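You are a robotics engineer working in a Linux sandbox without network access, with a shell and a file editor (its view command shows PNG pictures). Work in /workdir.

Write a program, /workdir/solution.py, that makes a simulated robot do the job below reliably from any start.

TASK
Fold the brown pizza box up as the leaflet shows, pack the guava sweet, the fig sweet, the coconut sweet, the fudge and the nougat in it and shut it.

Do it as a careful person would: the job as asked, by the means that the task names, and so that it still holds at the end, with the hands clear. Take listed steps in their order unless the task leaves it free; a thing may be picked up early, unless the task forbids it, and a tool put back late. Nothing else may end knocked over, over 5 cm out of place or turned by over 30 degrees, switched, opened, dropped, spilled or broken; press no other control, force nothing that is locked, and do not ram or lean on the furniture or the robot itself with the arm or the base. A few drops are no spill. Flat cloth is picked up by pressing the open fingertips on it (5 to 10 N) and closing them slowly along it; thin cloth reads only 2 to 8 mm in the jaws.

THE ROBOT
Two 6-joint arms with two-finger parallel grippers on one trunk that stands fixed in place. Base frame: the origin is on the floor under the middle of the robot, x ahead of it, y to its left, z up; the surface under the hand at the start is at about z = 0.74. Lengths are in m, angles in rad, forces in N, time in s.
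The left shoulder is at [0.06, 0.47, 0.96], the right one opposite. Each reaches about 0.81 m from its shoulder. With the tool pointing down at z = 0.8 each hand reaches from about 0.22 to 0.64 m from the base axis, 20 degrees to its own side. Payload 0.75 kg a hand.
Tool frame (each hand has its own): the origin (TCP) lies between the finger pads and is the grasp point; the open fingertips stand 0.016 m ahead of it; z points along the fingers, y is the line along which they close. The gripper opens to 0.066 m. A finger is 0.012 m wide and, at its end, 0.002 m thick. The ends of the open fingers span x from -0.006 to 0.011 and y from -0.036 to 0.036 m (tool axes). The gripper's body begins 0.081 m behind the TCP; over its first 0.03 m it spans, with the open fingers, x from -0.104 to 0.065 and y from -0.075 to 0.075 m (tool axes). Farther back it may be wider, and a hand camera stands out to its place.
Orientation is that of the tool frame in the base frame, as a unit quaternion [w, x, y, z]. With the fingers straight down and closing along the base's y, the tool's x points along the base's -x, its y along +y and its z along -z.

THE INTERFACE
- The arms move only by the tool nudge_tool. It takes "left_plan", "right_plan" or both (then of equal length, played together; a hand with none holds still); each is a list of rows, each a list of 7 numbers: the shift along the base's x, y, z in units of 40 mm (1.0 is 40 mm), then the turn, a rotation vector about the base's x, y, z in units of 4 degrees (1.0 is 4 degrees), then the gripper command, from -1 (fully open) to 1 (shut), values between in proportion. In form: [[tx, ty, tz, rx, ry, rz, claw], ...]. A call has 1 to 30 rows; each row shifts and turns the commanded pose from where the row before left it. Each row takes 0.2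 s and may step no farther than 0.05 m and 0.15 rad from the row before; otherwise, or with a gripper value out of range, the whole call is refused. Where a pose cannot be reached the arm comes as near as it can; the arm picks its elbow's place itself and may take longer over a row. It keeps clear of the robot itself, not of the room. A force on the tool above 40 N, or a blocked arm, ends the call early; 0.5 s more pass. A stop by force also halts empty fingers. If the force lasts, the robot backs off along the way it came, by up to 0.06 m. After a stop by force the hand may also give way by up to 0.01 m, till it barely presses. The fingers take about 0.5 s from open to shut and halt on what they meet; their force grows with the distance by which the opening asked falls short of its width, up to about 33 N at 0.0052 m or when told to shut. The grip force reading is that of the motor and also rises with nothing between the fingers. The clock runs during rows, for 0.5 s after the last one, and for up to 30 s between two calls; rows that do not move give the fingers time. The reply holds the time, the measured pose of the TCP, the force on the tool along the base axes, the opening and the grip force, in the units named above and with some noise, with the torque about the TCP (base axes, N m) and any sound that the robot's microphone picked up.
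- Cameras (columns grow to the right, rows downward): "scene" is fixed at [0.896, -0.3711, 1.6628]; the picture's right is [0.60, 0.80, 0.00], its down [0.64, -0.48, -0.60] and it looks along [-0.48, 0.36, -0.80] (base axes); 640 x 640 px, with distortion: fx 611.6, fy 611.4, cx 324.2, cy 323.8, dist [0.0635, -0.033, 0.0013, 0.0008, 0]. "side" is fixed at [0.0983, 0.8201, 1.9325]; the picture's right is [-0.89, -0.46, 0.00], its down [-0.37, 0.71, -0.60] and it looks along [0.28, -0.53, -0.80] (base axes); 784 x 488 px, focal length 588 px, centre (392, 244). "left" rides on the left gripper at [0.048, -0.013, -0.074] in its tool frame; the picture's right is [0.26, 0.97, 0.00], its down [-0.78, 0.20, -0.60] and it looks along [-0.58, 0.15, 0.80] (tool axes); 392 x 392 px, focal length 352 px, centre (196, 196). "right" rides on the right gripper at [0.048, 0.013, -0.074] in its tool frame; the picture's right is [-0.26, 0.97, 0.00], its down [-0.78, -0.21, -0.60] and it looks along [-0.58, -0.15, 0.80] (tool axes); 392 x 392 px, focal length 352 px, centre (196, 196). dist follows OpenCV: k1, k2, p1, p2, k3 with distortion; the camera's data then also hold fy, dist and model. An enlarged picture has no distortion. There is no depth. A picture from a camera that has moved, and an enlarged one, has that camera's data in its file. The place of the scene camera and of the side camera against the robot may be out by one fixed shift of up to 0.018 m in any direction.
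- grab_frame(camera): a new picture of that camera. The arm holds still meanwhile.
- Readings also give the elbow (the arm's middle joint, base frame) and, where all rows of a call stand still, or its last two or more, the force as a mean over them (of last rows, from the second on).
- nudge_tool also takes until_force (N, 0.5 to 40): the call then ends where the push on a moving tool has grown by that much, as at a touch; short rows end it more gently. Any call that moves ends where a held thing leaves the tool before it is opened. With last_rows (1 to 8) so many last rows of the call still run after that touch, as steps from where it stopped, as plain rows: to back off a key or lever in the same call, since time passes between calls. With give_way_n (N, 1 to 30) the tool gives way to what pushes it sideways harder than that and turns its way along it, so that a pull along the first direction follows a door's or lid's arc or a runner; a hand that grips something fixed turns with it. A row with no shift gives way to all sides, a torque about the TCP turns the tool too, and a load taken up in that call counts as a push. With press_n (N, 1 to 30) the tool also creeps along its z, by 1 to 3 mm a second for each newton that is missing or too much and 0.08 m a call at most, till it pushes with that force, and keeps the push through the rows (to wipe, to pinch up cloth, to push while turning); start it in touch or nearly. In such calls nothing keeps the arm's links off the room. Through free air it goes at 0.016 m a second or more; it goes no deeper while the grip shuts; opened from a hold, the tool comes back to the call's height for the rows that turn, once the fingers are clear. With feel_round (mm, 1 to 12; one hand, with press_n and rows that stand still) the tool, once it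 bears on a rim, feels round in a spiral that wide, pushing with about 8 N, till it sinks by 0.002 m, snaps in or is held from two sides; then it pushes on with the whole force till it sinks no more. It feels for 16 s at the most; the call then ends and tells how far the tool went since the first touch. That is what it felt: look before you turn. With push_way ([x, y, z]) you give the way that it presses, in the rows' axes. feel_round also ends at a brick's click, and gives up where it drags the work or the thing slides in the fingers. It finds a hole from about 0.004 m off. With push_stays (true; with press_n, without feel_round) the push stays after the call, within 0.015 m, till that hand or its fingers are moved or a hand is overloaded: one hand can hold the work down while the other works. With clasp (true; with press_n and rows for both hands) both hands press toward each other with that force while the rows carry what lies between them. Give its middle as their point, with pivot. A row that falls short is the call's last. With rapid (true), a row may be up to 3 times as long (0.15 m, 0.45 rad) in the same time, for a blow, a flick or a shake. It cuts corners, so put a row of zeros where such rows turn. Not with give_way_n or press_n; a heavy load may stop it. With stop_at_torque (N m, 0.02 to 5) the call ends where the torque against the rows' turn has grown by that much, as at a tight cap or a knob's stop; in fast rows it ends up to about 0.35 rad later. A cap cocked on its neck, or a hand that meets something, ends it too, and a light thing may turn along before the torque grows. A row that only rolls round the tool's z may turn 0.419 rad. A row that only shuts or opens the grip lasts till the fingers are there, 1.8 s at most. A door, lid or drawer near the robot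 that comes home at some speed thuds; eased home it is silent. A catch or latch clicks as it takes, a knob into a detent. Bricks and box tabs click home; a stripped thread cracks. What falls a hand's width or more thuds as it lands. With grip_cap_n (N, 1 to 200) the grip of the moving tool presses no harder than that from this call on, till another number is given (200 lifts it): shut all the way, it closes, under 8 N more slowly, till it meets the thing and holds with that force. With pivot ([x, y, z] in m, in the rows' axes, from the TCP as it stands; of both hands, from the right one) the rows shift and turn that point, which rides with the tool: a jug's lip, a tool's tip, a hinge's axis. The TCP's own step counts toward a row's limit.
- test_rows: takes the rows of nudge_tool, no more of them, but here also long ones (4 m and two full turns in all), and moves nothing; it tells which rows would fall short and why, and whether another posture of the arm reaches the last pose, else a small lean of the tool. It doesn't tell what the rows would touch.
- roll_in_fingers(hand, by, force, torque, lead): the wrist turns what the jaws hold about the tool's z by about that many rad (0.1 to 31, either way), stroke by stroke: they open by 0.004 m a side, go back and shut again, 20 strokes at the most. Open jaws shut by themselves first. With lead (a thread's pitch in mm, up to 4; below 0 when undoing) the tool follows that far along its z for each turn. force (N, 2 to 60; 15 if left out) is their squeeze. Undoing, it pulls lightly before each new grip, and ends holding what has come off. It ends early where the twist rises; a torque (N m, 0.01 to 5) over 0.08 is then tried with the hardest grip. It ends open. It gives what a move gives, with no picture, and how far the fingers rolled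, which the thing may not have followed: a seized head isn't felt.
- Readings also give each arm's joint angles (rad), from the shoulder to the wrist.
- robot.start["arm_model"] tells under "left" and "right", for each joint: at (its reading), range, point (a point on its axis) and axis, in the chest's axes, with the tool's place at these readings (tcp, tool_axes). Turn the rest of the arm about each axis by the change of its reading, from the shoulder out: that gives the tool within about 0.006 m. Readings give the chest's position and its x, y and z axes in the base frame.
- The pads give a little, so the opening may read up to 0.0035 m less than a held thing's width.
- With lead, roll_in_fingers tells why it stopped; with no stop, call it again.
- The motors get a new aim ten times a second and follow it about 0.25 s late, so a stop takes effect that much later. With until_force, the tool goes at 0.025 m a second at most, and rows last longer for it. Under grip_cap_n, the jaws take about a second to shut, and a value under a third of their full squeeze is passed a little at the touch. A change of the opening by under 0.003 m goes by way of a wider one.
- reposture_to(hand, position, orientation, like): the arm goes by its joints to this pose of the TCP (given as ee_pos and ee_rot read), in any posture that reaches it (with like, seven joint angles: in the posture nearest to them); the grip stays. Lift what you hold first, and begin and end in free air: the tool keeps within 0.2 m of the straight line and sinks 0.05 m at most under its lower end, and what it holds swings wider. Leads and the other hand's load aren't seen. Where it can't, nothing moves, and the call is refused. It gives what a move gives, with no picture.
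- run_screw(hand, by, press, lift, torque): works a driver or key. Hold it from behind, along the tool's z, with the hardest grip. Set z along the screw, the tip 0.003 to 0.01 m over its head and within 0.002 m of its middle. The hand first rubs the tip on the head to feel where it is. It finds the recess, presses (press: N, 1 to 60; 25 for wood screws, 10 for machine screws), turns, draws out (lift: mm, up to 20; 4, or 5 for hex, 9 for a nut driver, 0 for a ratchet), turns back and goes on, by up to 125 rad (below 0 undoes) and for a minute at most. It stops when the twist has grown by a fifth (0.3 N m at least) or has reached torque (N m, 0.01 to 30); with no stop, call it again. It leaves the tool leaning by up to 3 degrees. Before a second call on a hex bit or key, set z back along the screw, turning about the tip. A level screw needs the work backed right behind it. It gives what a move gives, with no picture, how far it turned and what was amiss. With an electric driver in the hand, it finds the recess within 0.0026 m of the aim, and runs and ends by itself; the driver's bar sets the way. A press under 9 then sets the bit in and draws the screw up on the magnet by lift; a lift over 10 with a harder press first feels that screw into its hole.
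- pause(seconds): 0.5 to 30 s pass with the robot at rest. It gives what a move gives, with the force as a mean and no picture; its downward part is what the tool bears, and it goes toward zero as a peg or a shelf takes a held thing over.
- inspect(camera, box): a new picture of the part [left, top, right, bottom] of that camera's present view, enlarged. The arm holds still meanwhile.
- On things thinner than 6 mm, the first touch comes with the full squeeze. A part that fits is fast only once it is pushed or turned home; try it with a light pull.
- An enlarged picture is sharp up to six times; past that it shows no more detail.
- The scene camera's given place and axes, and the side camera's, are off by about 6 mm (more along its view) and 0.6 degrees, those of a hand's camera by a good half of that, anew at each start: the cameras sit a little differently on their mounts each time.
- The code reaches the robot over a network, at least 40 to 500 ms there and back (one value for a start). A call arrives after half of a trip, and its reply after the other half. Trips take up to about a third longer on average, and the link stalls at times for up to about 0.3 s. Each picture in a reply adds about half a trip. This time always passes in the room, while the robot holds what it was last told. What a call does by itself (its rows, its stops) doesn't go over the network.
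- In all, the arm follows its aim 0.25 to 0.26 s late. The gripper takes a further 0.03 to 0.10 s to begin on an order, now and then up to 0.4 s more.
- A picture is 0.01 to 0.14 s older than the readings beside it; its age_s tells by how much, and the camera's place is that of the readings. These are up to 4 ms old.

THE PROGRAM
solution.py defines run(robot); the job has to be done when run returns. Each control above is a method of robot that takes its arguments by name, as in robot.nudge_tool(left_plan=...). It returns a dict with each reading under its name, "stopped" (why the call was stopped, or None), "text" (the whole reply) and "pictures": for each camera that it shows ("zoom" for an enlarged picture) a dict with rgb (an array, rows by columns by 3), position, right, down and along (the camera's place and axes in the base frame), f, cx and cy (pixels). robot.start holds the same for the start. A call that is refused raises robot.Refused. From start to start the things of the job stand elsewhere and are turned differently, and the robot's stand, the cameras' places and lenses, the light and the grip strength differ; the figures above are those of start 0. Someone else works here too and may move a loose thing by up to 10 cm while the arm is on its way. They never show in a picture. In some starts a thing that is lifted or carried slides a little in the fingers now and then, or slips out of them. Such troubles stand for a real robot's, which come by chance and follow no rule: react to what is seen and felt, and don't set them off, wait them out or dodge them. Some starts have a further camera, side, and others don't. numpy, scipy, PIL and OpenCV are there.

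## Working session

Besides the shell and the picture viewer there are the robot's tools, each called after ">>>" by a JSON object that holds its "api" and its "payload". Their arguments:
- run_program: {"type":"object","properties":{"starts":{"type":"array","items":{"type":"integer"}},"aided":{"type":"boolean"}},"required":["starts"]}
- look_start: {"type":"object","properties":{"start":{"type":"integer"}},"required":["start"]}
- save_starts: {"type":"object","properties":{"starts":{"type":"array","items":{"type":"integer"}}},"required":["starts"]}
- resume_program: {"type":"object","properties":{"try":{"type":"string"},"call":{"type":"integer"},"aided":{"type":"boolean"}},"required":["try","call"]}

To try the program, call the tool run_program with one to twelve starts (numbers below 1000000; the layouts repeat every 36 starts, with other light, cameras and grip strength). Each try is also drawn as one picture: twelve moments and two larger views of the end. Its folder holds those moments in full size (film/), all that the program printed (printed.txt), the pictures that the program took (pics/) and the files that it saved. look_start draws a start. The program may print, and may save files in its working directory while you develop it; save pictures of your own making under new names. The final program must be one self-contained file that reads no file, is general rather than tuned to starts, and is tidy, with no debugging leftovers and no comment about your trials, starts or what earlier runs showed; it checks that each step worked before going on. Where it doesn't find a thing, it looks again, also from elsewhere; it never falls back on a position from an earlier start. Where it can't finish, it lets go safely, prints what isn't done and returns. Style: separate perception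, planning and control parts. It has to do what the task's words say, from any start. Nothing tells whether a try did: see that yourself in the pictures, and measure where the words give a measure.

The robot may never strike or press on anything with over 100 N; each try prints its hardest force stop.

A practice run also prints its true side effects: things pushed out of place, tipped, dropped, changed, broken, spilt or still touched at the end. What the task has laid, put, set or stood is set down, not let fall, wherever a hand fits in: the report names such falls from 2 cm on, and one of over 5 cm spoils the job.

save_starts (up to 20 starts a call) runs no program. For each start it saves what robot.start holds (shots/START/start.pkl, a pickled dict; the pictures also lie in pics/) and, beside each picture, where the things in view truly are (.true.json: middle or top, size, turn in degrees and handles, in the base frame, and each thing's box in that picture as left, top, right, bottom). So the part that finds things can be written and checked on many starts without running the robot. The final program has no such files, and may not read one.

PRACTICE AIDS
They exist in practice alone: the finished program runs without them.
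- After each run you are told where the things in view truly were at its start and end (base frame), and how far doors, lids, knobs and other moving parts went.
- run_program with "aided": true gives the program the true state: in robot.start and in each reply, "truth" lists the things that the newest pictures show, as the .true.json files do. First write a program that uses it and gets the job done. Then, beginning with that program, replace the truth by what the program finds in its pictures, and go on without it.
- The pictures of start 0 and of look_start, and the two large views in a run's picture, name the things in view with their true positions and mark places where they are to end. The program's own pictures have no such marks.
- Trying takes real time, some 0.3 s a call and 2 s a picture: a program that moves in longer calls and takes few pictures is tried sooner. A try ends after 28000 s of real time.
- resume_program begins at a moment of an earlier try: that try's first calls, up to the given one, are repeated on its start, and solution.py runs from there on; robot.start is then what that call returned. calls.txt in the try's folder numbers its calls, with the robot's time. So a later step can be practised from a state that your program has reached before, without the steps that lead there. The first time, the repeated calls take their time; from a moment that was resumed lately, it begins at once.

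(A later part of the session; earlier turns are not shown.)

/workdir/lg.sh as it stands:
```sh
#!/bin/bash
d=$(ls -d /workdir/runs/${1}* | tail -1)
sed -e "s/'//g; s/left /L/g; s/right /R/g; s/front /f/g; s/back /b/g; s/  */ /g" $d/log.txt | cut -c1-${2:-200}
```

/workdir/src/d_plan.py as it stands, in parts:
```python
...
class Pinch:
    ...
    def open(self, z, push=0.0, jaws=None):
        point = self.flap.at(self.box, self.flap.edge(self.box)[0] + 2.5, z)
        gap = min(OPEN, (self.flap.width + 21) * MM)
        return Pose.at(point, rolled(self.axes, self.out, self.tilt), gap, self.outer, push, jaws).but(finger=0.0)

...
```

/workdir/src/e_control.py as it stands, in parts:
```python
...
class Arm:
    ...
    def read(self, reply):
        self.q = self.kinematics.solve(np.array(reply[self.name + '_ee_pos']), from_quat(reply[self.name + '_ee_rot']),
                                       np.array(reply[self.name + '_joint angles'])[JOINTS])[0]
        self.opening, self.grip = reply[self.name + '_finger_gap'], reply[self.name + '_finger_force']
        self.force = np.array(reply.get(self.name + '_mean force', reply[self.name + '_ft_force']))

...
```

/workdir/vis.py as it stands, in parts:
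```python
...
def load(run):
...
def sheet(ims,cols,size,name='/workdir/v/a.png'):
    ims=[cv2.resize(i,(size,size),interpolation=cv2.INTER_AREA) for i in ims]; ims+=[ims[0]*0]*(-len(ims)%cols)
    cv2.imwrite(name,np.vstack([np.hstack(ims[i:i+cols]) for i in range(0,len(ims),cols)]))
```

>>> {"api": "run_program", "payload": {"starts": [101,81,84,94], "aided": true}}

```text
start 101: the program ran to its end; ended at 1586 s after 659 calls; force stops 6, the hardest at 48 N; side effects: none; picture: runs/039_start101/film.png
truly, at the start (base frame, m): brown pizza box middle [0.364, 0.017, 0.741], turned 174.0 degrees; guava sweet middle [0.215, 0.201, 0.753], turned 159.0 degrees; brown pizza box inside top [0.363, 0.015, 0.743], turned 174.0 degrees; fig sweet middle [0.331, 0.358, 0.754], turned -143.0 degrees; coconut sweet middle [0.417, 0.28, 0.751], turned 22.0 degrees; fudge middle [0.42, -0.453, 0.752], turned -155.0 degrees; nougat middle [0.323, -0.451, 0.752], turned 59.0 degrees; brown pizza box lid middle [0.337, -0.218, 0.741], turned to 0.0 degrees (shut 90.0, open 0.0); brown pizza box left lid wing middle [0.442, -0.233, 0.741], turned to 0.0 degrees (shut 90.0, open 0.0); brown pizza box front wall middle [0.377, 0.137, 0.741], turned to -0.0 degrees (shut 90.0, open 0.0); brown pizza box back wall middle [0.35, -0.103, 0.741], turned to -0.0 degrees (shut 90.0, open 0.0); brown pizza box wall top middle [0.38, 0.164, 0.741], turned to -0.0 degrees (shut 90.0, open 0.0); brown pizza box left back ear middle [0.465, -0.116, 0.741], turned to 0.0 degrees (shut 90.0, open 0.0); brown pizza box right front ear middle [0.263, 0.151, 0.741], turned to -0.0 degrees (shut 90.0, open 0.0); brown pizza box inner wall middle [0.383, 0.191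, 0.741], turned to 0.0 degrees (shut 90.0, open 0.0); brown pizza box right side middle [0.249, 0.03, 0.741], turned to 0.0 degrees (shut 90.0, open 0.0)
truly, at the end (base frame, m): brown pizza box middle [0.412, 0.153, 0.741], turned 179.0 degrees; guava sweet middle [0.379, 0.197, 0.756], turned 178.0 degrees; brown pizza box inside top [0.412, 0.152, 0.743], turned 179.0 degrees; fig sweet middle [0.463, 0.196, 0.757], turned 179.0 degrees; coconut sweet middle [0.418, 0.142, 0.754], turned 0.0 degrees; fudge middle [0.455, 0.082, 0.755], turned 176.0 degrees; nougat middle [0.37, 0.079, 0.755], turned 0.0 degrees; brown pizza box wall top middle [0.414, 0.247, 0.789], turned to 94.9 degrees (shut 90.0, open 0.0); brown pizza box right front ear middle [0.352, 0.248, 0.765], turned to 89.6 degrees (shut 90.0, open 0.0); brown pizza box front wall middle [0.414, 0.25, 0.766], turned to 89.4 degrees (shut 90.0, open 0.0); brown pizza box inner wall middle [0.414, 0.243, 0.765], turned to 84.2 degrees (shut 90.0, open 0.0); brown pizza box left front ear middle [0.476, 0.245, 0.765], turned to 89.6 degrees (shut 90.0, open 0.0); brown pizza box right side middle [0.321, 0.155, 0.766], turned to 91.5 degrees (shut 90.0, open 0.0); brown pizza box right lid wing middle [0.325, 0.049, 0.871], turned to 98.9 degrees (shut 90.0, open 0.0); brown pizza box left side middle [0.503, 0.151, 0.766], turned to 91.6 degrees (shut 90.0, open 0.0); brown pizza box lid flap middle [0.409, 0.031, 0.98], turned to -5.1 degrees (shut 90.0, open 0.0)
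truly, parts that move: brown pizza box lid turns from 90 (shut) to 0 (open) degrees: 0 at the start, -1.3 to 76.9 on the way, 44.5 at the end; brown pizza box left lid wing turns from 90 (shut) to 0 (open) degrees: 0 at the start, 0 to 172 on the way, 101.3 at the end; brown pizza box front wall turns from 90 (shut) to 0 (open) degrees: -0 at the start, -0.3 to 90.6 on the way, 89.4 at the end; brown pizza box back wall turns from 90 (shut) to 0 (open) degrees: -0 at the start, -0.2 to 73.5 on the way, 55.2 at the end; brown pizza box wall top turns from 90 (shut) to 0 (open) degrees: -0 at the start, -0.1 to 98.4 on the way, 94.9 at the end; brown pizza box left back ear turns from 90 (shut) to 0 (open) degrees: 0 at the start, -75.2 to 169.5 on the way, 91.3 at the end; brown pizza box right front ear turns from 90 (shut) to 0 (open) degrees: -0 at the start, -30 to 159.1 on the way, 89.6 at the end; brown pizza box inner wall turns from 90 (shut) to 0 (open) degrees: 0 at the start, -0.1 to 109.6 on the way, 84.2 at the end

start 81: the program ran to its end; ended at 590 s after 248 calls; force stops 5, the hardest at 43 N; side effects: none; picture: runs/039_start81/film.png
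truly, at the start (base frame, m): brown pizza box middle [0.433, 0.09, 0.741], turned 175.0 degrees; guava sweet middle [0.379, 0.387, 0.753], turned -56.0 degrees; brown pizza box inside top [0.433, 0.088, 0.743], turned 175.0 degrees; fig sweet middle [0.539, 0.345, 0.754], turned -34.0 degrees; coconut sweet middle [0.48, 0.498, 0.751], turned 0.0 degrees; fudge middle [0.36, -0.462, 0.752], turned 131.0 degrees; nougat middle [0.744, -0.282, 0.752], turned -173.0 degrees; brown pizza box wall top middle [0.446, 0.238, 0.741], turned to -0.0 degrees (shut 90.0, open 0.0); brown pizza box right front ear middle [0.329, 0.222, 0.741], turned to -0.0 degrees (shut 90.0, open 0.0); brown pizza box front wall middle [0.444, 0.21, 0.741], turned to -0.0 degrees (shut 90.0, open 0.0); brown pizza box inner wall middle [0.448, 0.264, 0.741], turned to 0.0 degrees (shut 90.0, open 0.0); brown pizza box right lid wing middle [0.306, -0.139, 0.741], turned to 0.0 degrees (shut 90.0, open 0.0); brown pizza box right back ear middle [0.307, -0.019, 0.741], turned to 0.0 degrees (shut 90.0, open 0.0); brown pizza box lid middle [0.412, -0.145, 0.741], turned to 0.0 degrees (shut 90.0, open 0.0); brown pizza box back wall middle [0.422, -0.03, 0.741], turned to -0.0 degrees (shut 90.0, open 0.0); brown pizza box right side middle [0.318, 0.1, 0.741], turned to 0.0 degrees (shut 90.0, open 0.0)
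truly, at the end (base frame, m): brown pizza box middle [0.404, -0.023, 0.741], turned 175.0 degrees; guava sweet middle [0.379, 0.387, 0.753], turned -56.0 degrees; brown pizza box inside top [0.404, -0.024, 0.743], turned 175.0 degrees; fig sweet middle [0.539, 0.345, 0.754], turned -34.0 degrees; coconut sweet middle [0.48, 0.498, 0.751], turned 0.0 degrees; fudge middle [0.36, -0.462, 0.752], turned 131.0 degrees; nougat middle [0.744, -0.282, 0.752], turned -173.0 degrees; brown pizza box lid flap middle [0.375, -0.369, 0.742], turned to 0.3 degrees (shut 90.0, open 0.0); brown pizza box right lid wing middle [0.279, -0.252, 0.742], turned to 0.5 degrees (shut 90.0, open 0.0); brown pizza box lid middle [0.384, -0.258, 0.741], turned to 0.0 degrees (shut 90.0, open 0.0); brown pizza box left lid wing middle [0.489, -0.27, 0.742], turned to 0.2 degrees (shut 90.0, open 0.0); brown pizza box back wall middle [0.394, -0.143, 0.741], turned to -0.0 degrees (shut 90.0, open 0.0); brown pizza box right back ear middle [0.331, -0.111, 0.767], turned to 87.3 degrees (shut 90.0, open 0.0); brown pizza box wall top middle [0.415, 0.103, 0.783], turned to 37.5 degrees (shut 90.0, open 0.0); brown pizza box inner wall middle [0.413, 0.081, 0.795], turned to 69.1 degrees (shut 90.0, open 0.0); brown pizza box left back ear middle [0.46, -0.121, 0.765], turned to 89.3 degrees (shut 90.0, open 0.0)
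truly, parts that move: brown pizza box wall top turns from 90 (shut) to 0 (open) degrees: -0 at the start, -0 to 71.5 on the way, 37.5 at the end; brown pizza box right front ear turns from 90 (shut) to 0 (open) degrees: -0 at the start, -36.5 to 163 on the way, 89 at the end; brown pizza box front wall turns from 90 (shut) to 0 (open) degrees: -0 at the start, -0.3 to 91.3 on the way, 52 at the end; brown pizza box inner wall turns from 90 (shut) to 0 (open) degrees: 0 at the start, 0 to 117.7 on the way, 69.1 at the end; brown pizza box right lid wing turns from 90 (shut) to 0 (open) degrees: 0 at the start, 0 to 0.5 on the way, 0.5 at the end; brown pizza box right back ear turns from 90 (shut) to 0 (open) degrees: 0 at the start, -36.4 to 162.4 on the way, 87.3 at the end; brown pizza box lid turns from 90 (shut) to 0 (open) degrees: 0 at the start, -0.1 to 0.1 on the way, 0 at the end; brown pizza box back wall turns from 90 (shut) to 0 (open) degrees: -0 at the start, -0.1 to 6 on the way, -0 at the end

start 84: the program ran to its end; ended at 1297 s after 612 calls; force stops 1, the hardest at 50 N; side effects: none; picture: runs/039_start84/film.png
truly, at the start (base frame, m): brown pizza box middle [0.461, -0.008, 0.741], turned -177.0 degrees; guava sweet middle [0.67, 0.332, 0.753], turned -75.0 degrees; brown pizza box inside top [0.461, -0.009, 0.743], turned -177.0 degrees; fig sweet middle [0.471, 0.33, 0.754], turned 63.0 degrees; coconut sweet middle [0.389, 0.312, 0.751], turned 83.0 degrees; fudge middle [0.598, -0.496, 0.752], turned -13.0 degrees; nougat middle [0.712, -0.437, 0.752], turned 106.0 degrees; brown pizza box right back ear middle [0.352, -0.134, 0.741], turned to 0.0 degrees (shut 90.0, open 0.0); brown pizza box right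 side middle [0.346, -0.014, 0.741], turned to 0.0 degrees (shut 90.0, open 0.0); brown pizza box back wall middle [0.467, -0.128, 0.741], turned to -0.0 degrees (shut 90.0, open 0.0); brown pizza box right lid wing middle [0.368, -0.252, 0.741], turned to 0.0 degrees (shut 90.0, open 0.0); brown pizza box lid middle [0.473, -0.244, 0.741], turned to 0.0 degrees (shut 90.0, open 0.0); brown pizza box right front ear middle [0.34, 0.109, 0.741], turned to -0.0 degrees (shut 90.0, open 0.0); brown pizza box inner wall middle [0.452, 0.167, 0.741], turned to 0.0 degrees (shut 90.0, open 0.0); brown pizza box wall top middle [0.454, 0.14, 0.741], turned to -0.0 degrees (shut 90.0, open 0.0); brown pizza box front wall middle [0.455, 0.113, 0.741], turned to -0.0 degrees (shut 90.0, open 0.0)
truly, at the end (base frame, m): brown pizza box middle [0.447, 0.125, 0.741], turned 175.0 degrees; guava sweet middle [0.407, 0.166, 0.756], turned -3.0 degrees; brown pizza box inside top [0.446, 0.124, 0.743], turned 175.0 degrees; fig sweet middle [0.494, 0.162, 0.757], turned -8.0 degrees; coconut sweet middle [0.446, 0.109, 0.754], turned 175.0 degrees; fudge middle [0.48, 0.048, 0.755], turned -4.0 degrees; nougat middle [0.399, 0.053, 0.755], turned 174.0 degrees; brown pizza box right front ear middle [0.393, 0.224, 0.765], turned to 89.6 degrees (shut 90.0, open 0.0); brown pizza box wall top middle [0.455, 0.218, 0.789], turned to 94.8 degrees (shut 90.0, open 0.0); brown pizza box front wall middle [0.455, 0.222, 0.766], turned to 89.4 degrees (shut 90.0, open 0.0); brown pizza box inner wall middle [0.454, 0.215, 0.765], turned to 84.3 degrees (shut 90.0, open 0.0); brown pizza box right side middle [0.356, 0.133, 0.766], turned to 91.5 degrees (shut 90.0, open 0.0); brown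 pizza box left front ear middle [0.516, 0.213, 0.765], turned to 89.6 degrees (shut 90.0, open 0.0); brown pizza box right lid wing middle [0.353, 0.022, 0.871], turned to 98.9 degrees (shut 90.0, open 0.0); brown pizza box left side middle [0.537, 0.117, 0.766], turned to 91.5 degrees (shut 90.0, open 0.0); brown pizza box lid flap middle [0.435, -0.005, 0.979], turned to -4.8 degrees (shut 90.0, open 0.0)
truly, parts that move: brown pizza box right back ear turns from 90 (shut) to 0 (open) degrees: 0 at the start, -46.9 to 163.7 on the way, 88.9 at the end; brown pizza box right side turns from 90 (shut) to 0 (open) degrees: 0 at the start, 0 to 151.3 on the way, 91.5 at the end; brown pizza box back wall turns from 90 (shut) to 0 (open) degrees: -0 at the start, -0.7 to 70.4 on the way, 55.1 at the end; brown pizza box right lid wing turns from 90 (shut) to 0 (open) degrees: 0 at the start, 0 to 171.1 on the way, 98.9 at the end; brown pizza box lid turns from 90 (shut) to 0 (open) degrees: 0 at the start, -1.3 to 76.3 on the way, 43.5 at the end; brown pizza box right front ear turns from 90 (shut) to 0 (open) degrees: -0 at the start, -46.9 to 164.5 on the way, 89.6 at the end; brown pizza box inner wall turns from 90 (shut) to 0 (open) degrees: 0 at the start, 0 to 109.1 on the way, 84.3 at the end; brown pizza box wall top turns from 90 (shut) to 0 (open) degrees: -0 at the start, -0 to 98.4 on the way, 94.8 at the end

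start 94: the program ran to its end; ended at 1304 s after 569 calls; force stops 1, the hardest at 40 N; side effects: none; picture: runs/039_start94/film.png
truly, at the start (base frame, m): brown pizza box middle [0.456, -0.03, 0.741], turned -1.0 degrees; guava sweet middle [0.456, 0.425, 0.753], turned 20.0 degrees; brown pizza box inside top [0.456, -0.029, 0.743], turned -1.0 degrees; fig sweet middle [0.546, 0.395, 0.754], turned -4.0 degrees; coconut sweet middle [0.667, 0.387, 0.751], turned -156.0 degrees; fudge middle [0.468, -0.298, 0.752], turned -172.0 degrees; nougat middle [0.333, -0.395, 0.752], turned 121.0 degrees; brown pizza box lid flap middle [0.463, 0.317, 0.741], turned to 0.0 degrees (shut 90.0, open 0.0); brown pizza box lid middle [0.461, 0.206, 0.741], turned to 0.0 degrees (shut 90.0, open 0.0); brown pizza box left lid wing middle [0.355, 0.211, 0.741], turned to 0.0 degrees (shut 90.0, open 0.0); brown pizza box left front ear middle [0.338, -0.15, 0.741], turned to -0.0 degrees (shut 90.0, open 0.0); brown pizza box left side middle [0.34, -0.028, 0.741], turned to 0.0 degrees (shut 90.0, open 0.0); brown pizza box right lid wing middle [0.566, 0.207, 0.741], turned to 0.0 degrees (shut 90.0, open 0.0); brown pizza box back wall middle [0.458, 0.09, 0.741], turned to -0.0 degrees (shut 90.0, open 0.0); brown pizza box front wall middle [0.453, -0.151, 0.741], turned to -0.0 degrees (shut 90.0, open 0.0); brown pizza box left back ear middle [0.343, 0.092, 0.741], turned to 0.0 degrees (shut 90.0, open 0.0)
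truly, at the end (base frame, m): brown pizza box middle [0.385, -0.12, 0.741], turned -3.0 degrees; guava sweet middle [0.358, -0.082, 0.756], turned 5.0 degrees; brown pizza box inside top [0.385, -0.119, 0.743], turned -3.0 degrees; fig sweet middle [0.414, -0.108, 0.757], turned -42.0 degrees; coconut sweet middle [0.367, -0.134, 0.754], turned 176.0 degrees; fudge middle [0.424, -0.171, 0.755], turned -177.0 degrees; nougat middle [0.34, -0.168, 0.755], turned 176.0 degrees; brown pizza box wall top middle [0.381, -0.214, 0.791], turned to 74.0 degrees (shut 90.0, open 0.0); brown pizza box left front ear middle [0.318, -0.211, 0.766], turned to 89.9 degrees (shut 90.0, open 0.0); brown pizza box front wall middle [0.381, -0.217, 0.766], turned to 89.7 degrees (shut 90.0, open 0.0); brown pizza box inner wall middle [0.381, -0.21, 0.768], turned to 104.8 degrees (shut 90.0, open 0.0); brown pizza box right front ear middle [0.444, -0.216, 0.766], turned to 89.9 degrees (shut 90.0, open 0.0); brown pizza box lid flap middle [0.387, -0.085, 0.949], turned to 3.1 degrees (shut 90.0, open 0.0); brown pizza box left side middle [0.293, -0.116, 0.766], turned to 88.3 degrees (shut 90.0, open 0.0); brown pizza box right side middle [0.477, -0.125, 0.766], turned to 88.3 degrees (shut 90.0, open 0.0); brown pizza box left lid wing middle [0.304, -0.045, 0.846], turned to 97.2 degrees (shut 90.0, open 0.0)
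truly, parts that move: brown pizza box lid flap turns from 90 (shut) to 0 (open) degrees: 0 at the start, -39.5 to 115.6 on the way, 3.1 at the end; brown pizza box lid turns from 90 (shut) to 0 (open) degrees: 0 at the start, -0.1 to 126.3 on the way, 79.7 at the end; brown pizza box left lid wing turns from 90 (shut) to 0 (open) degrees: 0 at the start, 0 to 166.9 on the way, 97.2 at the end; brown pizza box left front ear turns from 90 (shut) to 0 (open) degrees: -0 at the start, -43.4 to 166.1 on the way, 89.9 at the end; brown pizza box left side turns from 90 (shut) to 0 (open) degrees: 0 at the start, 0 to 150.5 on the way, 88.3 at the end; brown pizza box right lid wing turns from 90 (shut) to 0 (open) degrees: 0 at the start, 0 to 172 on the way, 105.2 at the end; brown pizza box back wall turns from 90 (shut) to 0 (open) degrees: -0 at the start, -0.4 to 68.8 on the way, 46.4 at the end; brown pizza box front wall turns from 90 (shut) to 0 (open) degrees: -0 at the start, -0.2 to 90.7 on the way, 89.7 at the end
```

```bash
cd /workdir; ./lg.sh 039_start84 135 | grep -v "^MARK"
```

```text
SURVEY #39 t63 at 463,-7,183 err 2,1,0
 gua 671,333,105 h26 err -1,-0,0 | fig 471,330,65 h28 err -1,-0,2 | coc 390,312,82 h22 err -1,-1,-1 | fud 601,-493,165 h24 err 1,2,-2 |
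 sight #49 t84 fig 558,324,68 h28 err -2,-1,0 l 1 0 
 put fig 420,420,0 h28 err -3,-1,1 unseen
 sight #64 t112 coc 389,311,84 h22 err -2,-2,1 l 1 0 
 put coc 420,540,0 h22 err -2,-2,0 unseen
 ov #76 t136 at 463,-8,183 err 0,-1,0 sh0.90 
 drag to at 418,90,180 err -11,7,-2
 ov #84 t148 at 428,81,181 err -0,-1,0 sh0.72 
 look LS 12(11)
 ov #109 t201 at 418,85,184 err 0,-1,-0 sh0.72 LS 92(93) LFE -44(-42) LBE -42(-42)
 look RS 13(14)
 ov #134 t256 at 420,83,183 err -0,-1,0 sh0.69 RS 7(87) RFE -50(-15) RBE 10(-15)
 SETBACK #136 t260 the box is not where it was [fold_flap, lift_edge, pinch, approach]
 ov #142 t267 at 420,84,183 err -0,-0,0 sh0.67 RS 22(87) RFE -47(-15) RBE 4(-15)
 ov #154 t298 at 421,83,183 err -0,-1,0 sh0.72 RS 88(90) RFE -26(-23) RBE -26(-23)
 drag to at 414,20,180 err -5,-3,-1
 ov #162 t312 at 420,25,181 err -0,-1,-0 sh0.72 
 drag to at 414,20,180 err 0,1,0
 ov #170 t323 at 417,21,180 err -0,-1,0 sh0.68 
 ov #180 t347 at 418,21,180 err -0,-1,0 sh0.69 LS 82(83) LBE 88(88)
 ov #190 t370 at 418,21,180 err 0,-1,0 sh0.67 RS 73(78) RBE 96(89)
 ov #199 t393 at 418,21,180 err -0,-1,0 sh0.69 LS 76(78) LFE 88(88)
 ov #209 t416 at 416,21,181 err -0,-1,1 sh0.65 RS 68(76) RFE 91(89)
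 ov #219 t439 at 414,21,181 err -0,-1,0 sh0.63 LS 91(92)
 ov #229 t462 at 415,21,181 err -0,-0,-0 sh0.61 RS 89(90)
 look IW 2(1)
 look IW 3(1)
 look IW 11(10)
 TEXT #276 heard: click, click
 STOP #277 row 2 (Lhand): the force on the tool passed its limit at 50 N (the rea
 SETBACK #277 t564 stopped in row 2 (Lhand): the force on the tool passed i [g, roll_front, persist, play, play, send]
 ov #283 t572 at 418,18,181 err 0,-2,0 sh0.62 FW 88(90) WT 85(83) IW 95(96)
 drag to at 418,80,180 err -3,-10,0
 ov #291 t585 at 421,86,180 err -0,-2,0 sh0.67 
 look LLW 13(15)
 ov #314 t636 at 432,82,178 err -1,-2,1 sh0.65 LLW 98(101)
 look RLW 17(18)
 ov #335 t685 at 426,85,182 err -0,-2,1 sh0.63 RLW 106(99)
 look LF 16(15)
 ov #358 t734 at 427,85,182 err 0,-3,-0 sh0.63 LF 55(58)
 drag to at 410,0,180 err 0,4,0
 ov #364 t746 at 410,-7,180 err 0,-3,0 sh0.61 
 sight #367 t752 gua 672,329,106 h26 err 0,-3,1 l 1 35 
 put gua 540,420,125 h26 err 1,-2,1 unseen
 sight #380 t776 gua 538,421,124 h26 err -1,-1,0 l 1 0 
 put gua 369,37,0 h26 err 0,-1,0 unseen
 sight #390 t798 fig 421,420,0 h28 err -2,-1,1 l 1 0 
 put fig 451,37,0 h28 err 0,-1,1 unseen
 sight #403 t824 coc 420,541,1 h22 err -1,-1,1 l 1 0 
 put coc 410,-11,0 h22 err -2,-2,1 unseen
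 sight #417 t851 fud 602,-493,168 h24 err 2,2,1 r 1 0 
 put fud 451,-59,0 h24 err 1,1,0 unseen
 sight #429 t878 nou 715,-433,108 h24 err 1,4,2 r 0 25 
 put nou 420,-450,145 h24 err 2,0,1 unseen
 sight #442 t905 nou 420,-450,143 h24 err 3,0,-1 r 1 0 
 put nou 369,-59,0 h24 err -0,1,-1 unseen
 ov #456 t932 at 410,-7,180 err 0,-3,0 sh0.55 
 LID lift_ #466 t956 0/-1/58/101/99 lid@ [228. 41.] at 410,-8,180 err 0,-3,0 fl58
 LID seen #470 t960 0/-1/58/101/99 lid@ [228. 41.] at 410,-8,180 err 1,-3,0 fl57
 ov #470 t960 at 410,-8,180 err 1,-3,0 sh0.63 BW 5(0) lid 14(-1) LF 57(58)
 LID swing #478 t985 0/69/58/101/99 lid@ [ 8. 83.] at 410,-8,180 err 1,-2,0 fl58
 tuck 479 0/73/-28 y4 [-103. 129.]
 tuck 483 0/76/-29 y31 [-79. 105.]
 tuck 484 58/53/-29 y-9 [119. 40.]
 tuck 487 65/47/-29 y-20 [102. 43.]
 tuck 489 64/46/-29 y-26 [-79. 50.] [99. 42.]
 tuck 490 55/46/-29 y-26 [-80. 89.] [121. 67.]
 LID tuck_ #491 t1013 55/46/-29/101/99 lid@ [ 79. 132.] at 410,-9,181 err -5,-26,1 fl90
 LID seen #495 t1018 55/42/-4/101/99 lid@ [128. 129.] at 415,14,180 err -0,-3,0 fl58
 ov #495 t1018 at 415,14,180 err -0,-3,0 sh0.66 BW 55(55) lid 30(42) LF 58(-4)
 LID swing #503 t1044 55/74/-4/101/99 lid@ [13. 83.] at 415,14,180 err -0,-2,0 fl58
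 tuck 504 55/73/-40 y-2 [-101. 121.]
 tuck 507 55/75/-51 y12 [-80. 109.]
 tuck 508 55/55/-51 y-11 [119. 42.]
 tuck 511 70/45/-51 y-15 [103. 40.]
 tuck 513 65/45/-51 y-23 [-77. 52.] [100. 41.]
 tuck 514 56/47/-51 y-24 [-80. 94.] [121. 67.]
 LID tuck_ #515 t1071 56/47/-51/101/99 lid@ [ 80. 132.] at 415,15,180 err -6,-24,-0 fl90
 LID seen #519 t1076 56/42/-5/101/99 lid@ [128. 129.] at 421,35,180 err 0,-4,-0 fl58
 ov #519 t1076 at 421,35,180 err 0,-4,-0 sh0.68 BW 45(56) lid 44(42) LF 58(-5)
 LID swing #526 t1099 56/73/-5/101/99 lid@ [14. 84.] at 421,35,180 err 0,-2,-0 fl58
 tuck 527 56/73/-40 y-2 [-100. 127.]
 tuck 529 56/75/-46 y12 [-81. 108.]
 tuck 530 54/56/-46 y-12 [119. 41.]
 tuck 532 63/48/-46 y-21 [104. 41.]
 tuck 534 64/46/-46 y-25 [-78. 51.] [100. 43.]
 tuck 535 55/47/-46 y-26 [-80. 94.] [121. 68.]
 LID tuck_ #536 t1122 55/47/-46/101/99 lid@ [ 79. 132.] at 421,35,180 err -3,-26,1 fl90
 LID seen #540 t1127 55/42/-5/101/99 lid@ [129. 129.] at 425,58,178 err 1,-3,-1 fl58
 ov #540 t1127 at 425,58,178 err 1,-3,-1 sh0.65 BW 45(55) lid 46(42) LF 58(-5)
 LID swing #546 t1148 55/73/-5/101/99 lid@ [10. 84.] at 425,58,178 err -6,-3,-3 fl58
 tuck 547 55/73/-46 y-4 [-99. 127.]
 tuck 551 55/75/-48 y10 [-82. 107.]
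 tuck 552 54/56/-48 y-14 [118. 41.]
 tuck 555 60/51/-48 y-22 [104. 40.]
 tuck 557 62/47/-48 y-26 [-79. 50.] [101. 42.]
 tuck 558 54/47/-48 y-27 [-81. 94.] [122. 67.]
 LID tuck_ #559 t1175 54/47/-48/101/99 lid@ [ 80. 131.] at 425,58,179 err -12,-27,2 fl90
 LID seen #563 t1180 54/43/-5/101/99 lid@ [128. 129.] at 438,82,177 err 0,-3,-0 fl58
 ov #563 t1180 at 438,82,177 err 0,-3,-0 sh0.64 BW 59(54) lid 25(43) LF 58(-5)
 LID swing #569 t1202 54/74/-5/101/99 lid@ [12. 82.] at 438,82,177 err 0,-2,-0 fl58
 tuck 570 54/74/-44 y-2 [-101. 127.]
 tuck 574 54/76/-50 y15 [-80. 108.]
 tuck 575 54/55/-50 y-13 [118. 43.]
 tuck 578 64/47/-50 y-21 [102. 42.]
 tuck 580 64/46/-50 y-25 [-77. 51.] [99. 43.]
 tuck 581 55/47/-50 y-25 [-80. 94.] [121. 65.]
 LID tuck_ #582 t1230 55/47/-50/101/99 lid@ [ 80. 132.] at 438,83,177 err -5,-24,1 fl90
 LID seen #586 t1235 55/43/-5/101/99 lid@ [127. 129.] at 443,104,175 err 0,-3,-1 fl58
 ov #586 t1235 at 443,104,175 err 0,-3,-1 sh0.66 BW 45(55) lid 45(43) LF 58(-5)
 LID swing #595 t1260 55/74/-5/101/99 lid@ [13. 82.] at 443,104,175 err 0,-2,-1 fl58
 tuck 596 55/74/-43 y-2 [-101. 124.]
 tuck 599 55/76/-47 y16 [-81. 108.]
 tuck 600 54/56/-47 y-14 [117. 42.]
 tuck 603 66/47/-47 y-19 [102. 42.]
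 tuck 605 67/47/-47 y-21 [-77. 54.] [100. 43.]
 tuck 606 55/48/-47 y-22 [-80. 96.] [122. 65.]
 LID tuck_ #607 t1286 55/48/-47/100/99 lid@ [ 80. 131.] at 443,104,175 err -5,-22,0 fl90
 LID seen #611 t1291 55/44/-5/100/99 lid@ [125. 129.] at 449,122,174 err 0,-4,-1 fl58
 ov #611 t1291 at 449,122,174 err 0,-4,-1 sh0.65 BW 45(55) lid 49(44) LF 58(-5)
STOPPED Unfinished(the lid did not stay in place)
END #612 t1297 [shut the box]
```

```bash
cd /workdir; ./lg.sh 039_start101 125 | grep -v "^MARK" | grep -v "^ tuck" | head -75; echo; ./lg.sh 039_start81 125 | grep -v "^MARK" | tail -32
```

```text
SURVEY #39 t78 at 360,16,173 err -4,-1,-1
 gua 214,200,160 h26 err 3,0,1 | fig 332,358,37 h28 err 4,1,0 | coc 416,280,22 h22 err 3,1,0 | fud 417,-453,25 h24 err 0,1,-0
 sight #43 t90 gua 215,201,158 h26 err 3,1,-1 l 1 -35 
 put gua 420,420,0 h26 err 5,1,-1 unseen
 sight #56 t118 fig 332,357,36 h28 err 4,0,-1 l 1 0 
 put fig 360,510,0 h28 err 8,2,-1 unseen
 sight #71 t150 coc 417,278,21 h22 err 4,-1,-1 l 1 0 
 put coc 480,510,0 h22 err 6,2,-1 unseen
 ov #86 t182 at 361,17,173 err 0,1,-1 sh0.83 
 drag to at 382,120,180 err -2,3,2
 ov #94 t198 at 384,118,178 err -0,2,-0 sh0.78 
 STOP #101 row 7 (Lhand): the force on the tool passed its limit at 40 N (the rea
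 SETBACK #101 t216 stopped in row 7 (Lhand): the force on the tool passed i [fold_flap, lift_edge, pinch, play, play, send]
 ov #107 t224 at 382,119,178 err 1,1,0 sh0.74 LS -0(0) LFE -0(0) LBE -1(0)
 look LS 1(0)
 look LS 11(12)
 look LS 40(20)
 ov #158 t340 at 362,124,180 err 1,1,0 sh0.79 LS 18(20) LFE 0(0) LBE 0(0)
 ov #170 t376 at 360,124,180 err 1,2,-1 sh0.79 LS 91(93) LFE -39(-41) LBE -41(-41)
 drag to at 382,120,180 err -1,2,-1
 ov #178 t390 at 383,122,180 err 1,2,-1 sh0.75 
 look RS 10(10)
 look RS 11(10)
 ov #214 t474 at 389,120,180 err 1,2,-0 sh0.72 RS 85(86) RFE -11(-13) RBE -17(-13)
 drag to at 354,90,180 err -4,3,1
 ov #222 t490 at 362,92,179 err 1,2,-0 sh0.73 
 ov #232 t516 at 363,93,179 err 1,2,-0 sh0.72 LS 82(83) LBE 94(93)
 ov #242 t542 at 363,93,179 err 1,2,-0 sh0.71 RS 71(73) RBE 91(89)
 ov #252 t569 at 367,93,178 err 1,2,-0 sh0.69 LS 78(83) LFE 88(89)
 ov #262 t596 at 365,92,178 err 1,1,-1 sh0.66 RS 70(75) RFE 88(86)
 ov #271 t620 at 363,91,179 err 1,1,-0 sh0.62 LS 90(92)
 ov #281 t646 at 364,90,178 err 1,2,-1 sh0.62 RS 84(87)
 look IW 10(10)
 TEXT #308 heard: click, click
 STOP #309 row 2 (Lhand): the force on the tool passed its limit at 40 N (the rea
 SETBACK #309 t724 stopped in row 2 (Lhand): the force on the tool passed i [g, roll_front, persist, play, play, send]
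 ov #315 t734 at 361,87,179 err 1,1,-1 sh0.58 FW 89(90) WT 84(80) IW 94(99)
 look LLW 16(15)
 ov #338 t793 at 367,82,177 err 2,0,-0 sh0.59 LLW 100(102)
 drag to at 378,80,180 err -1,-1,1
 ov #345 t807 at 381,80,179 err 2,1,-0 sh0.58 
 STOP #354 row 3 (Rhand): the force on the tool passed its limit at 46 N (the re
 SETBACK #354 t829 stopped in row 3 (Rhand): the force on the tool passed [fold_flap, lift_edge, pinch, play, play, send]
 ov #360 t837 at 381,81,179 err 2,0,-0 sh0.60 RLW 7(14)
 STOP #365 row 1 (Rhand): the force on the tool passed its limit at 44 N (the re
 SETBACK #365 t848 stopped in row 1 (Rhand): the force on the tool passed [fold_flap, lift_edge, pinch, play, play, send]
 ov #371 t855 at 381,81,179 err 2,0,-0 sh0.60 RLW 18(14)
 ov #383 t890 at 369,85,185 err 1,0,-0 sh0.60 RLW 56(57)
 ov #393 t920 at 367,85,186 err 2,1,-1 sh0.62 RLW 107(99)
 look LF 16(16)
 ov #417 t979 at 370,84,186 err 3,1,-1 sh0.56 LF 54(59)
 drag to at 342,40,180 err 2,3,-1
 ov #425 t995 at 346,40,181 err 3,0,-0 sh0.60 
 sight #429 t1005 gua 418,419,2 h26 err 3,0,1 l 1 0 
 put gua 305,84,1 h26 err -2,2,-0 unseen
 sight #441 t1033 fig 357,510,180 h28 err 5,2,-1 l 1 0 
 put fig 387,85,1 h28 err -3,-0,-0 unseen
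 sight #456 t1066 coc 479,508,180 h22 err 5,-0,-1 l 1 0 
 put coc 346,36,1 h22 err -3,1,-1 unseen
 sight #471 t1100 fud 416,-454,26 h24 err -1,0,1 r 1 0 
 put fud 387,-11,1 h24 err -1,2,1 unseen
 sight #485 t1132 nou 320,-451,59 h24 err 1,1,0 r 1 0 
 put nou 305,-12,1 h24 err -1,-1,1 unseen
 ov #499 t1164 at 346,40,180 err 3,0,-1 sh0.58 
 LID lift_ #508 t1190 0/-1/59/102/99 lid@ [229. 41.] at 347,38,181 err 4,-2,-0 fl58
 LID seen #512 t1196 0/-1/59/102/99 lid@ [231. 41.] at 346,40,180 err 2,0,-1 fl59
 ov #512 t1196 at 346,40,180 err 2,0,-1 sh0.67 BW 16(0) lid 1(-1) LF 59(59)
 LID swing #522 t1226 0/69/58/102/99 lid@ [11. 82.] at 346,40,180 err 2,1,-1 fl58
 STOP #529 row 4 (Rhand): the force on the tool passed its limit at 40 N (the re
 SETBACK #529 t1242 stopped in row 4 (Rhand): the force on the tool passed [shut_lid, g, tuck_flap, settle, play, play, send]
 LID seen #536 t1251 59/43/-5/102/99 lid@ [129. 130.] at 354,37,180 err 1,-0,-0 fl58
 ov #536 t1251 at 354,37,180 err 1,-0,-0 sh0.54 BW 54(59) lid 35(43) LF 58(-5)
 LID swing #545 t1282 59/73/-5/102/99 lid@ [15. 83.] at 354,37,180 err 1,-0,-0 fl58
 LID tuck_ #557 t1312 55/47/-44/102/99 lid@ [ 81. 131.] at 354,36,180 err -7,-25,1 fl90
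 LID seen #561 t1318 55/43/-5/102/99 lid@ [128. 130.] at 362,61,179 err 1,0,0 fl58

 look LS 16(12)
 ov #67 t136 at 393,53,179 err 1,0,0 sh0.80 LS 91(93) LFE -38(-40) LBE -41(-40)
 look RS 13(15)
 ov #90 t191 at 397,52,179 err 1,-0,1 sh0.79 RS 85(87) RFE -15(-16) RBE -16(-16)
 ov #98 t212 at 396,53,179 err 0,1,1 sh0.77 LS 82(83) LBE 89(90)
 ov #108 t237 at 395,53,179 err 0,-0,1 sh0.79 RS 74(75) RBE 86(88)
 ov #118 t261 at 397,53,179 err 0,1,1 sh0.73 LS 79(80) LFE 91(89)
 ov #128 t286 at 397,52,179 err 1,-0,1 sh0.73 RS 72(75) RFE 88(89)
 ov #137 t308 at 397,52,179 err 1,0,1 sh0.68 LS 91(92)
 ov #146 t331 at 399,51,178 err 1,0,0 sh0.73 RS 86(87)
 STOP #154 row 3 (Lhand): the force on the tool passed its limit at 42 N (the rea
 SETBACK #154 t351 stopped in row 3 (Lhand): the force on the tool passed i [g, roll_front, lift_edge, pinch, play, play, sen
 ov #160 t360 at 400,52,178 err 0,1,0 sh0.72 FW -1(-0) WT 1(1) IW 9(7)
 STOP #168 row 3 (Lhand): the force on the tool passed its limit at 43 N (the rea
 SETBACK #168 t381 stopped in row 3 (Lhand): the force on the tool passed i [g, roll_front, lift_edge, pinch, play, play, sen
 ov #174 t390 at 402,53,178 err -0,1,0 sh0.70 FW 0(-0) WT 2(1) IW 10(12)
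 STOP #183 row 8 (Lhand): the force on the tool passed its limit at 40 N (the rea
 SETBACK #183 t422 stopped in row 8 (Lhand): the force on the tool passed i [g, roll_front, persist, play, play, send]
 ov #189 t430 at 403,5,177 err 1,0,0 sh0.63 FW 51(51) WT 36(39) IW 19(19)
 STOP #195 row 11 (Lhand): the force on the tool passed its limit at 40 N (the re
 SETBACK #195 t455 stopped in row 11 (Lhand): the force on the tool passed [g, roll_front, persist, play, play, send]
 ov #201 t464 at 407,-12,176 err 1,-0,0 sh0.64 FW 51(52) WT 56(29) IW 21(56)
 STOP #212 row 1 (Lhand): the held thing Lthe tool; the commanded pose is now
 rolled 52/37/69
 ov #222 t517 at 405,-2,177 err 2,-0,1 sh0.64 FW 50(52) WT 50(37) IW 62(69)
 rolled 52/29/69
 ov #234 t552 at 402,-3,177 err 2,-1,1 sh0.67 FW 51(52) WT 57(29) IW 37(69)
 STOP #241 row 2 (Lhand): the force on the tool passed its limit at 42 N (the rea
 SETBACK #241 t577 stopped in row 2 (Lhand): the force on the tool passed i [g, roll_front, persist, play, play, send]
 ov #247 t585 at 402,-18,176 err 2,1,1 sh0.62 FW 50(52) WT 50(38) IW 62(69)
STOPPED Unfinished(the fwall did not stay in place)
END #248 t590 [fold the box, pack the guava sweet, pack the fig sweet, pack the coconut sweet, pack the fudge, pack the nouga
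```

```bash
cd /workdir; ./lg.sh 039_start94 125 | grep -v "^MARK" | head -82
```

```text
SURVEY #39 t71 at 451,-37,-2 err -5,-7,-1
 gua 460,417,19 h26 err 9,-1,-1 | fig 549,386,175 h28 err 8,-2,-1 | coc 669,375,24 h22 err 7,-5,0 | fud 460,-304,8 h24 err -3
 drag to at 390,-50,-0 err -9,1,0
 ov #45 t87 at 399,-50,-1 err 1,1,-1 sh0.92 
 look RS 16(14)
 ov #70 t146 at 388,-50,-3 err 0,0,-1 sh0.87 RS 91(93) RFE -44(-42) RBE -41(-42)
 look LS 16(15)
 ov #94 t203 at 390,-48,-3 err -0,1,-1 sh0.81 LS 86(88) LFE -20(-20) LBE -20(-20)
 ov #102 t225 at 390,-48,-3 err 1,0,-1 sh0.79 RS 82(83) RBE 94(88)
 ov #112 t250 at 390,-48,-3 err -0,0,-1 sh0.79 LS 75(77) LBE 94(90)
 ov #121 t274 at 391,-48,-3 err 1,1,-1 sh0.78 RS 78(82) RFE 91(90)
 ov #131 t299 at 390,-47,-3 err 0,1,-1 sh0.72 LS 71(74) LFE 91(90)
 ov #141 t323 at 388,-46,-3 err 0,1,-1 sh0.69 RS 90(92)
 ov #150 t346 at 387,-45,-3 err -0,1,-1 sh0.72 LS 87(88)
 look IW 10(10)
 TEXT #176 heard: click, click
 rolled 89/91/89
 ov #185 t434 at 382,-42,-4 err -1,3,-1 sh0.67 FW 89(89) WT 84(91) IW 94(89)
 look RLW 18(15)
 SETBACK #199 t464 out of reach [fold_flap, hold]
 ov #205 t470 at 384,-40,-4 err 0,1,-1 sh0.68 RLW 17(15)
 drag to at 378,-50,-0 err -2,2,-1
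 ov #213 t484 at 380,-33,-0 err 1,1,-0 sh0.68 
 drag to at 378,-50,-0 err -4,5,-1
 ov #221 t498 at 383,-50,-0 err 0,1,-1 sh0.71 
 ov #232 t528 at 392,-48,4 err 0,1,-1 sh0.69 RLW 99(101)
 look LLW 17(16)
 TEXT #247 Rhand out of reach, approached as far as the arm can: row 18 (row 18: joint 2 at its end (1 is at the shoulder); s
 SETBACK #247 t563 a hand fell short [fold_flap, hold, play, play, send]
 ov #253 t571 at 393,-53,4 err -0,2,-1 sh0.65 LLW 21(16)
 ov #264 t603 at 385,-58,-2 err 0,2,-1 sh0.67 LLW 24(20)
 ov #275 t634 at 381,-59,-5 err 1,2,-1 sh0.60 LLW 112(97)
 sight #277 t640 fud 460,-304,7 h24 err -3,1,-1 r 1 0 
 put fud 420,-450,0 h24 err -5,0,-1 unseen
 ov #290 t664 at 381,-59,-5 err 1,2,-1 sh0.61 
 look LF 16(15)
 ov #314 t718 at 380,-65,-5 err -0,3,-1 sh0.61 LF 71(61)
 drag to at 358,-30,-0 err 1,-3,0
 ov #322 t732 at 358,-27,-2 err 0,4,-2 sh0.60 
 sight #325 t740 gua 459,415,20 h26 err 8,-3,-0 l 1 0 
 put gua 319,26,178 h26 err -1,5,-1 unseen
 sight #339 t770 fig 547,384,175 h28 err 6,-3,-1 l 1 0 
 put fig 401,23,178 h28 err -1,-0,-2 unseen
 sight #353 t799 coc 667,372,23 h22 err 5,-7,-1 l 1 15 
 put coc 420,450,55 h22 err 8,-1,-1 unseen
 sight #368 t829 coc 421,449,56 h22 err 8,-2,-0 l 1 0 
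 put coc 358,-23,178 h22 err -4,4,-2 unseen
 sight #383 t859 fud 420,-449,180 h24 err -5,1,-1 r 1 0 
 put fud 398,-73,178 h24 err -1,-0,-1 unseen
 sight #396 t887 nou 323,-400,119 h24 err -5,2,-2 r 1 0 
 put nou 316,-70,178 h24 err 1,4,-1 unseen
 ov #410 t914 at 358,-28,-1 err -0,4,-1 sh0.55 
 LID lift_ #419 t940 0/14/56/97/101 lid@ [225. 44.] at 359,-26,-1 err 0,4,-1 fl58
 LID seen #423 t945 0/14/56/97/101 lid@ [225. 44.] at 361,-25,-1 err 3,4,-1 fl57
 ov #423 t945 at 361,-25,-1 err 3,4,-1 sh0.64 BW 5(0) lid 19(14) LF 57(56)
 LID swing #431 t971 0/88/56/108/115 lid@ [23. 82.] at 361,-25,-1 err -0,4,1 fl58
 tuck 432 0/87/56 y-4 [-99. 132.]
 tuck 436 0/87/56 y-3 [-80. 104.]
 tuck 437 69/87/56 y-3 [122. 41.]
 tuck 440 69/85/88 y-11 [109. 37.]
 tuck 442 50/58/88 y-35 [-81. 45.] [99. 41.]
 tuck 443 43/58/88 y-36 [-82. 89.] [121. 66.]
 LID tuck_ #444 t1001 43/58/88/106/101 lid@ [ 79. 125.] at 361,-26,-1 err 2,36,-1 fl90
 LID seen #448 t1006 43/50/62/97/101 lid@ [138. 122.] at 360,-58,-1 err 1,4,-1 fl58
 ov #448 t1006 at 360,-58,-1 err 1,4,-1 sh0.58 BW 39(43) lid 46(50) LF 58(62)
 LID swing #456 t1035 43/89/62/102/110 lid@ [25. 81.] at 360,-58,-1 err 1,3,-1 fl58
 tuck 457 43/89/62 y-3 [-97. 127.]
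 tuck 461 43/89/62 y-4 [-81. 104.]
 tuck 462 66/87/62 y-4 [120. 41.]
 tuck 465 60/89/96 y-22 [105. 39.]
 tuck 467 50/59/96 y-37 [-82. 44.] [99. 41.]
 tuck 468 42/58/96 y-37 [-83. 91.] [120. 68.]
 LID tuck_ #469 t1065 42/58/96/102/101 lid@ [ 79. 125.] at 360,-58,-1 err 2,37,-1 fl90
 LID seen #473 t1070 42/52/64/97/101 lid@ [102. 123.] at 359,-59,-1 err 1,35,-1 fl58
 ov #473 t1070 at 359,-59,-1 err 1,35,-1 sh0.47 BW 49(42) lid 54(52) LF 58(64)
 LID swing #479 t1092 42/96/63/102/109 lid@ [ 4. 83.] at 359,-59,-1 err 1,35,-1 fl58
 tuck 480 42/108/-23 y-61 [-99. 128.]
 tuck 482 42/106/-40 y-60 [-83. 101.]
 tuck 483 39/64/-40 y-60 [115. 42.]
 tuck 486 39/64/-40 y-60 [102. 38.]
 tuck 488 39/64/-40 y-60 [-87. 35.] [100. 42.]
 tuck 489 39/64/-40 y-60 [-84. 89.] [121. 69.]
```

```bash
cd /workdir; cat > /tmp/a.py <<'E'
exec(open('/workdir/vis.py').read())
S=load('039_start81'); print([(s['n'],s['tag'],[v.hand[0] for v in s['views']]) for s in S if s['n']>140])
ims=[]
for s in S:
    if s['n'] in(146,177,189,201):
        T=s['truth']; print(s['n'],{k:v['now'] for k,v in T.items() if 'now' in v and abs(v['now'])>1})
        for v in s['views'][:1]: ims.append(cv2.resize(np.clip((v.rgb-4)*1.2,0,255).astype(np.uint8)[...,::-1],None,fx=2,fy=2))
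sheet(ims,2,560)
E
python3 /tmp/a.py; sed -n 170,192p runs/039_start81/calls.txt | cut -c1-150; grep -n -A22 "def roll_front" /tmp/src_033/f_job.py | tail -5;  grep -n -A40 "def roll_front" /tmp/src_033/f_job.py | tail -22
```

```text
[(141, 'look', ['l']), (146, 'overview', ['l', 'r']), (149, 'look', ['l']), (160, 'overview', ['l', 'r']), (163, 'look', ['l']), (174, 'overview', ['l', 'r']), (177, 'look', ['l']), (189, 'overview', ['l', 'r']), (192, 'look', ['l']), (201, 'overview', ['l', 'r']), (204, 'look', ['l']), (222, 'overview', ['l', 'r']), (225, 'look', ['l']), (234, 'overview', ['l', 'r']), (237, 'look', ['l']), (247, 'overview', ['l', 'r'])]
146 {'right front ear': 89.1, 'right back ear': 87.8, 'right side': 87.3, 'left front ear': 88.9, 'left side': 91.9, 'left back ear': 89.7}
177 {'right front ear': 89.0, 'inner wall': 12.5, 'right back ear': 87.6, 'right side': 87.3, 'left front ear': 88.8, 'left side': 91.9, 'left back ear': 89.6}
189 {'wall top': 38.9, 'right front ear': 89.2, 'front wall': 51.0, 'inner wall': 19.4, 'right back ear': 87.6, 'right side': 87.3, 'left front ear': 89.0, 'left side': 91.6, 'left back ear': 89.6}
201 {'wall top': 29.0, 'right front ear': 89.3, 'front wall': 51.5, 'inner wall': 56.4, 'right back ear': 87.5, 'right side': 87.3, 'left front ear': 88.9, 'left side': 91.7, 'left back ear': 89.5}
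170 383.7 s reposture_to
171 384.6 s reposture_to
172 389.5 s nudge_tool
173 389.7 s grab_frame
174 390.0 s grab_frame
175 393.3 s nudge_tool
176 397.6 s nudge_tool
177 397.8 s grab_frame
178 402.9 s nudge_tool
179 409.7 s nudge_tool
180 410.6 s nudge_tool
181 412.5 s nudge_tool
182 419.2 s nudge_tool
183 421.8 s nudge_tool
184 423.9 s nudge_tool
185 424.9 s reposture_to
186 425.8 s reposture_to
187 430.5 s nudge_tool
188 430.7 s grab_frame
189 431.0 s grab_frame
190 436.0 s nudge_tool
191 440.1 s nudge_tool
192 440.3 s grab_frame
247-        for squeeze in (9, 12, 14, 14):
248-            if 'click' in hands.heard or arm.opening > 0.014:
249-                break
250-            hands.persist(arm, through(arm.goal, [pinched(18, -8)], 0.004), grip_cap_n=4)
251-            down = [pinched(18, 0), pinched(16, 2 * squeeze), pinched(8, 2 * squeeze)]
248-            if 'click' in hands.heard or arm.opening > 0.014:
249-                break
250-            hands.persist(arm, through(arm.goal, [pinched(18, -8)], 0.004), grip_cap_n=4)
251-            down = [pinched(18, 0), pinched(16, 2 * squeeze), pinched(8, 2 * squeeze)]
252-            hands.persist(arm, down[:1] * 2 + through(down[0], down[1:], 0.003), grip_cap_n=squeeze)
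253-        hands.persist(arm, [astride(self.box, arm.name, -105, 9, 24, 0)] * 3, grip_cap_n=FULL_GRIP)
254-        if 'click' in hands.heard:
255-            self.expect(dict.fromkeys(FRONT + ('left side', 'right side', 'left front ear', 'right front ear'), 90))
256-            self.press_front_down(step)
257-
258-    def press_front_down(self, step):
259-        arm, holder = self.arms[step.hand], self.arms[step.holder]
260-        on_top = Pose.at(self.box.point(0, -91.5, 52), leaning(self.box, arm.name, (0, 0), (1, 0)), 0.06, push=16)
261-        self.hands.go({holder: watching(self.box, holder.name, 0, step.watch)}, wait=0)
262-        self.approach(arm, on_top.raised(0.012), 0.075)
263-        on_top = on_top.but(tip=self.box.point(0, -91.5, 52))
264-        self.hands.move(arm, on_top.raised(0.003), on_top, step=0.006)
265-
266-    def lift_lid(self, step):
267-        """Raises the lid by its flap, so that its end stays high enough for the fingers to get behind it."""
268-        arm, now = self.arms[step.hand], lid_angle(self.box)
269-        self.approach(arm, lid_lift_path(self.box, arm.name, [now])[0].but(gap=0.03).backed(0.035), 0.1)
```

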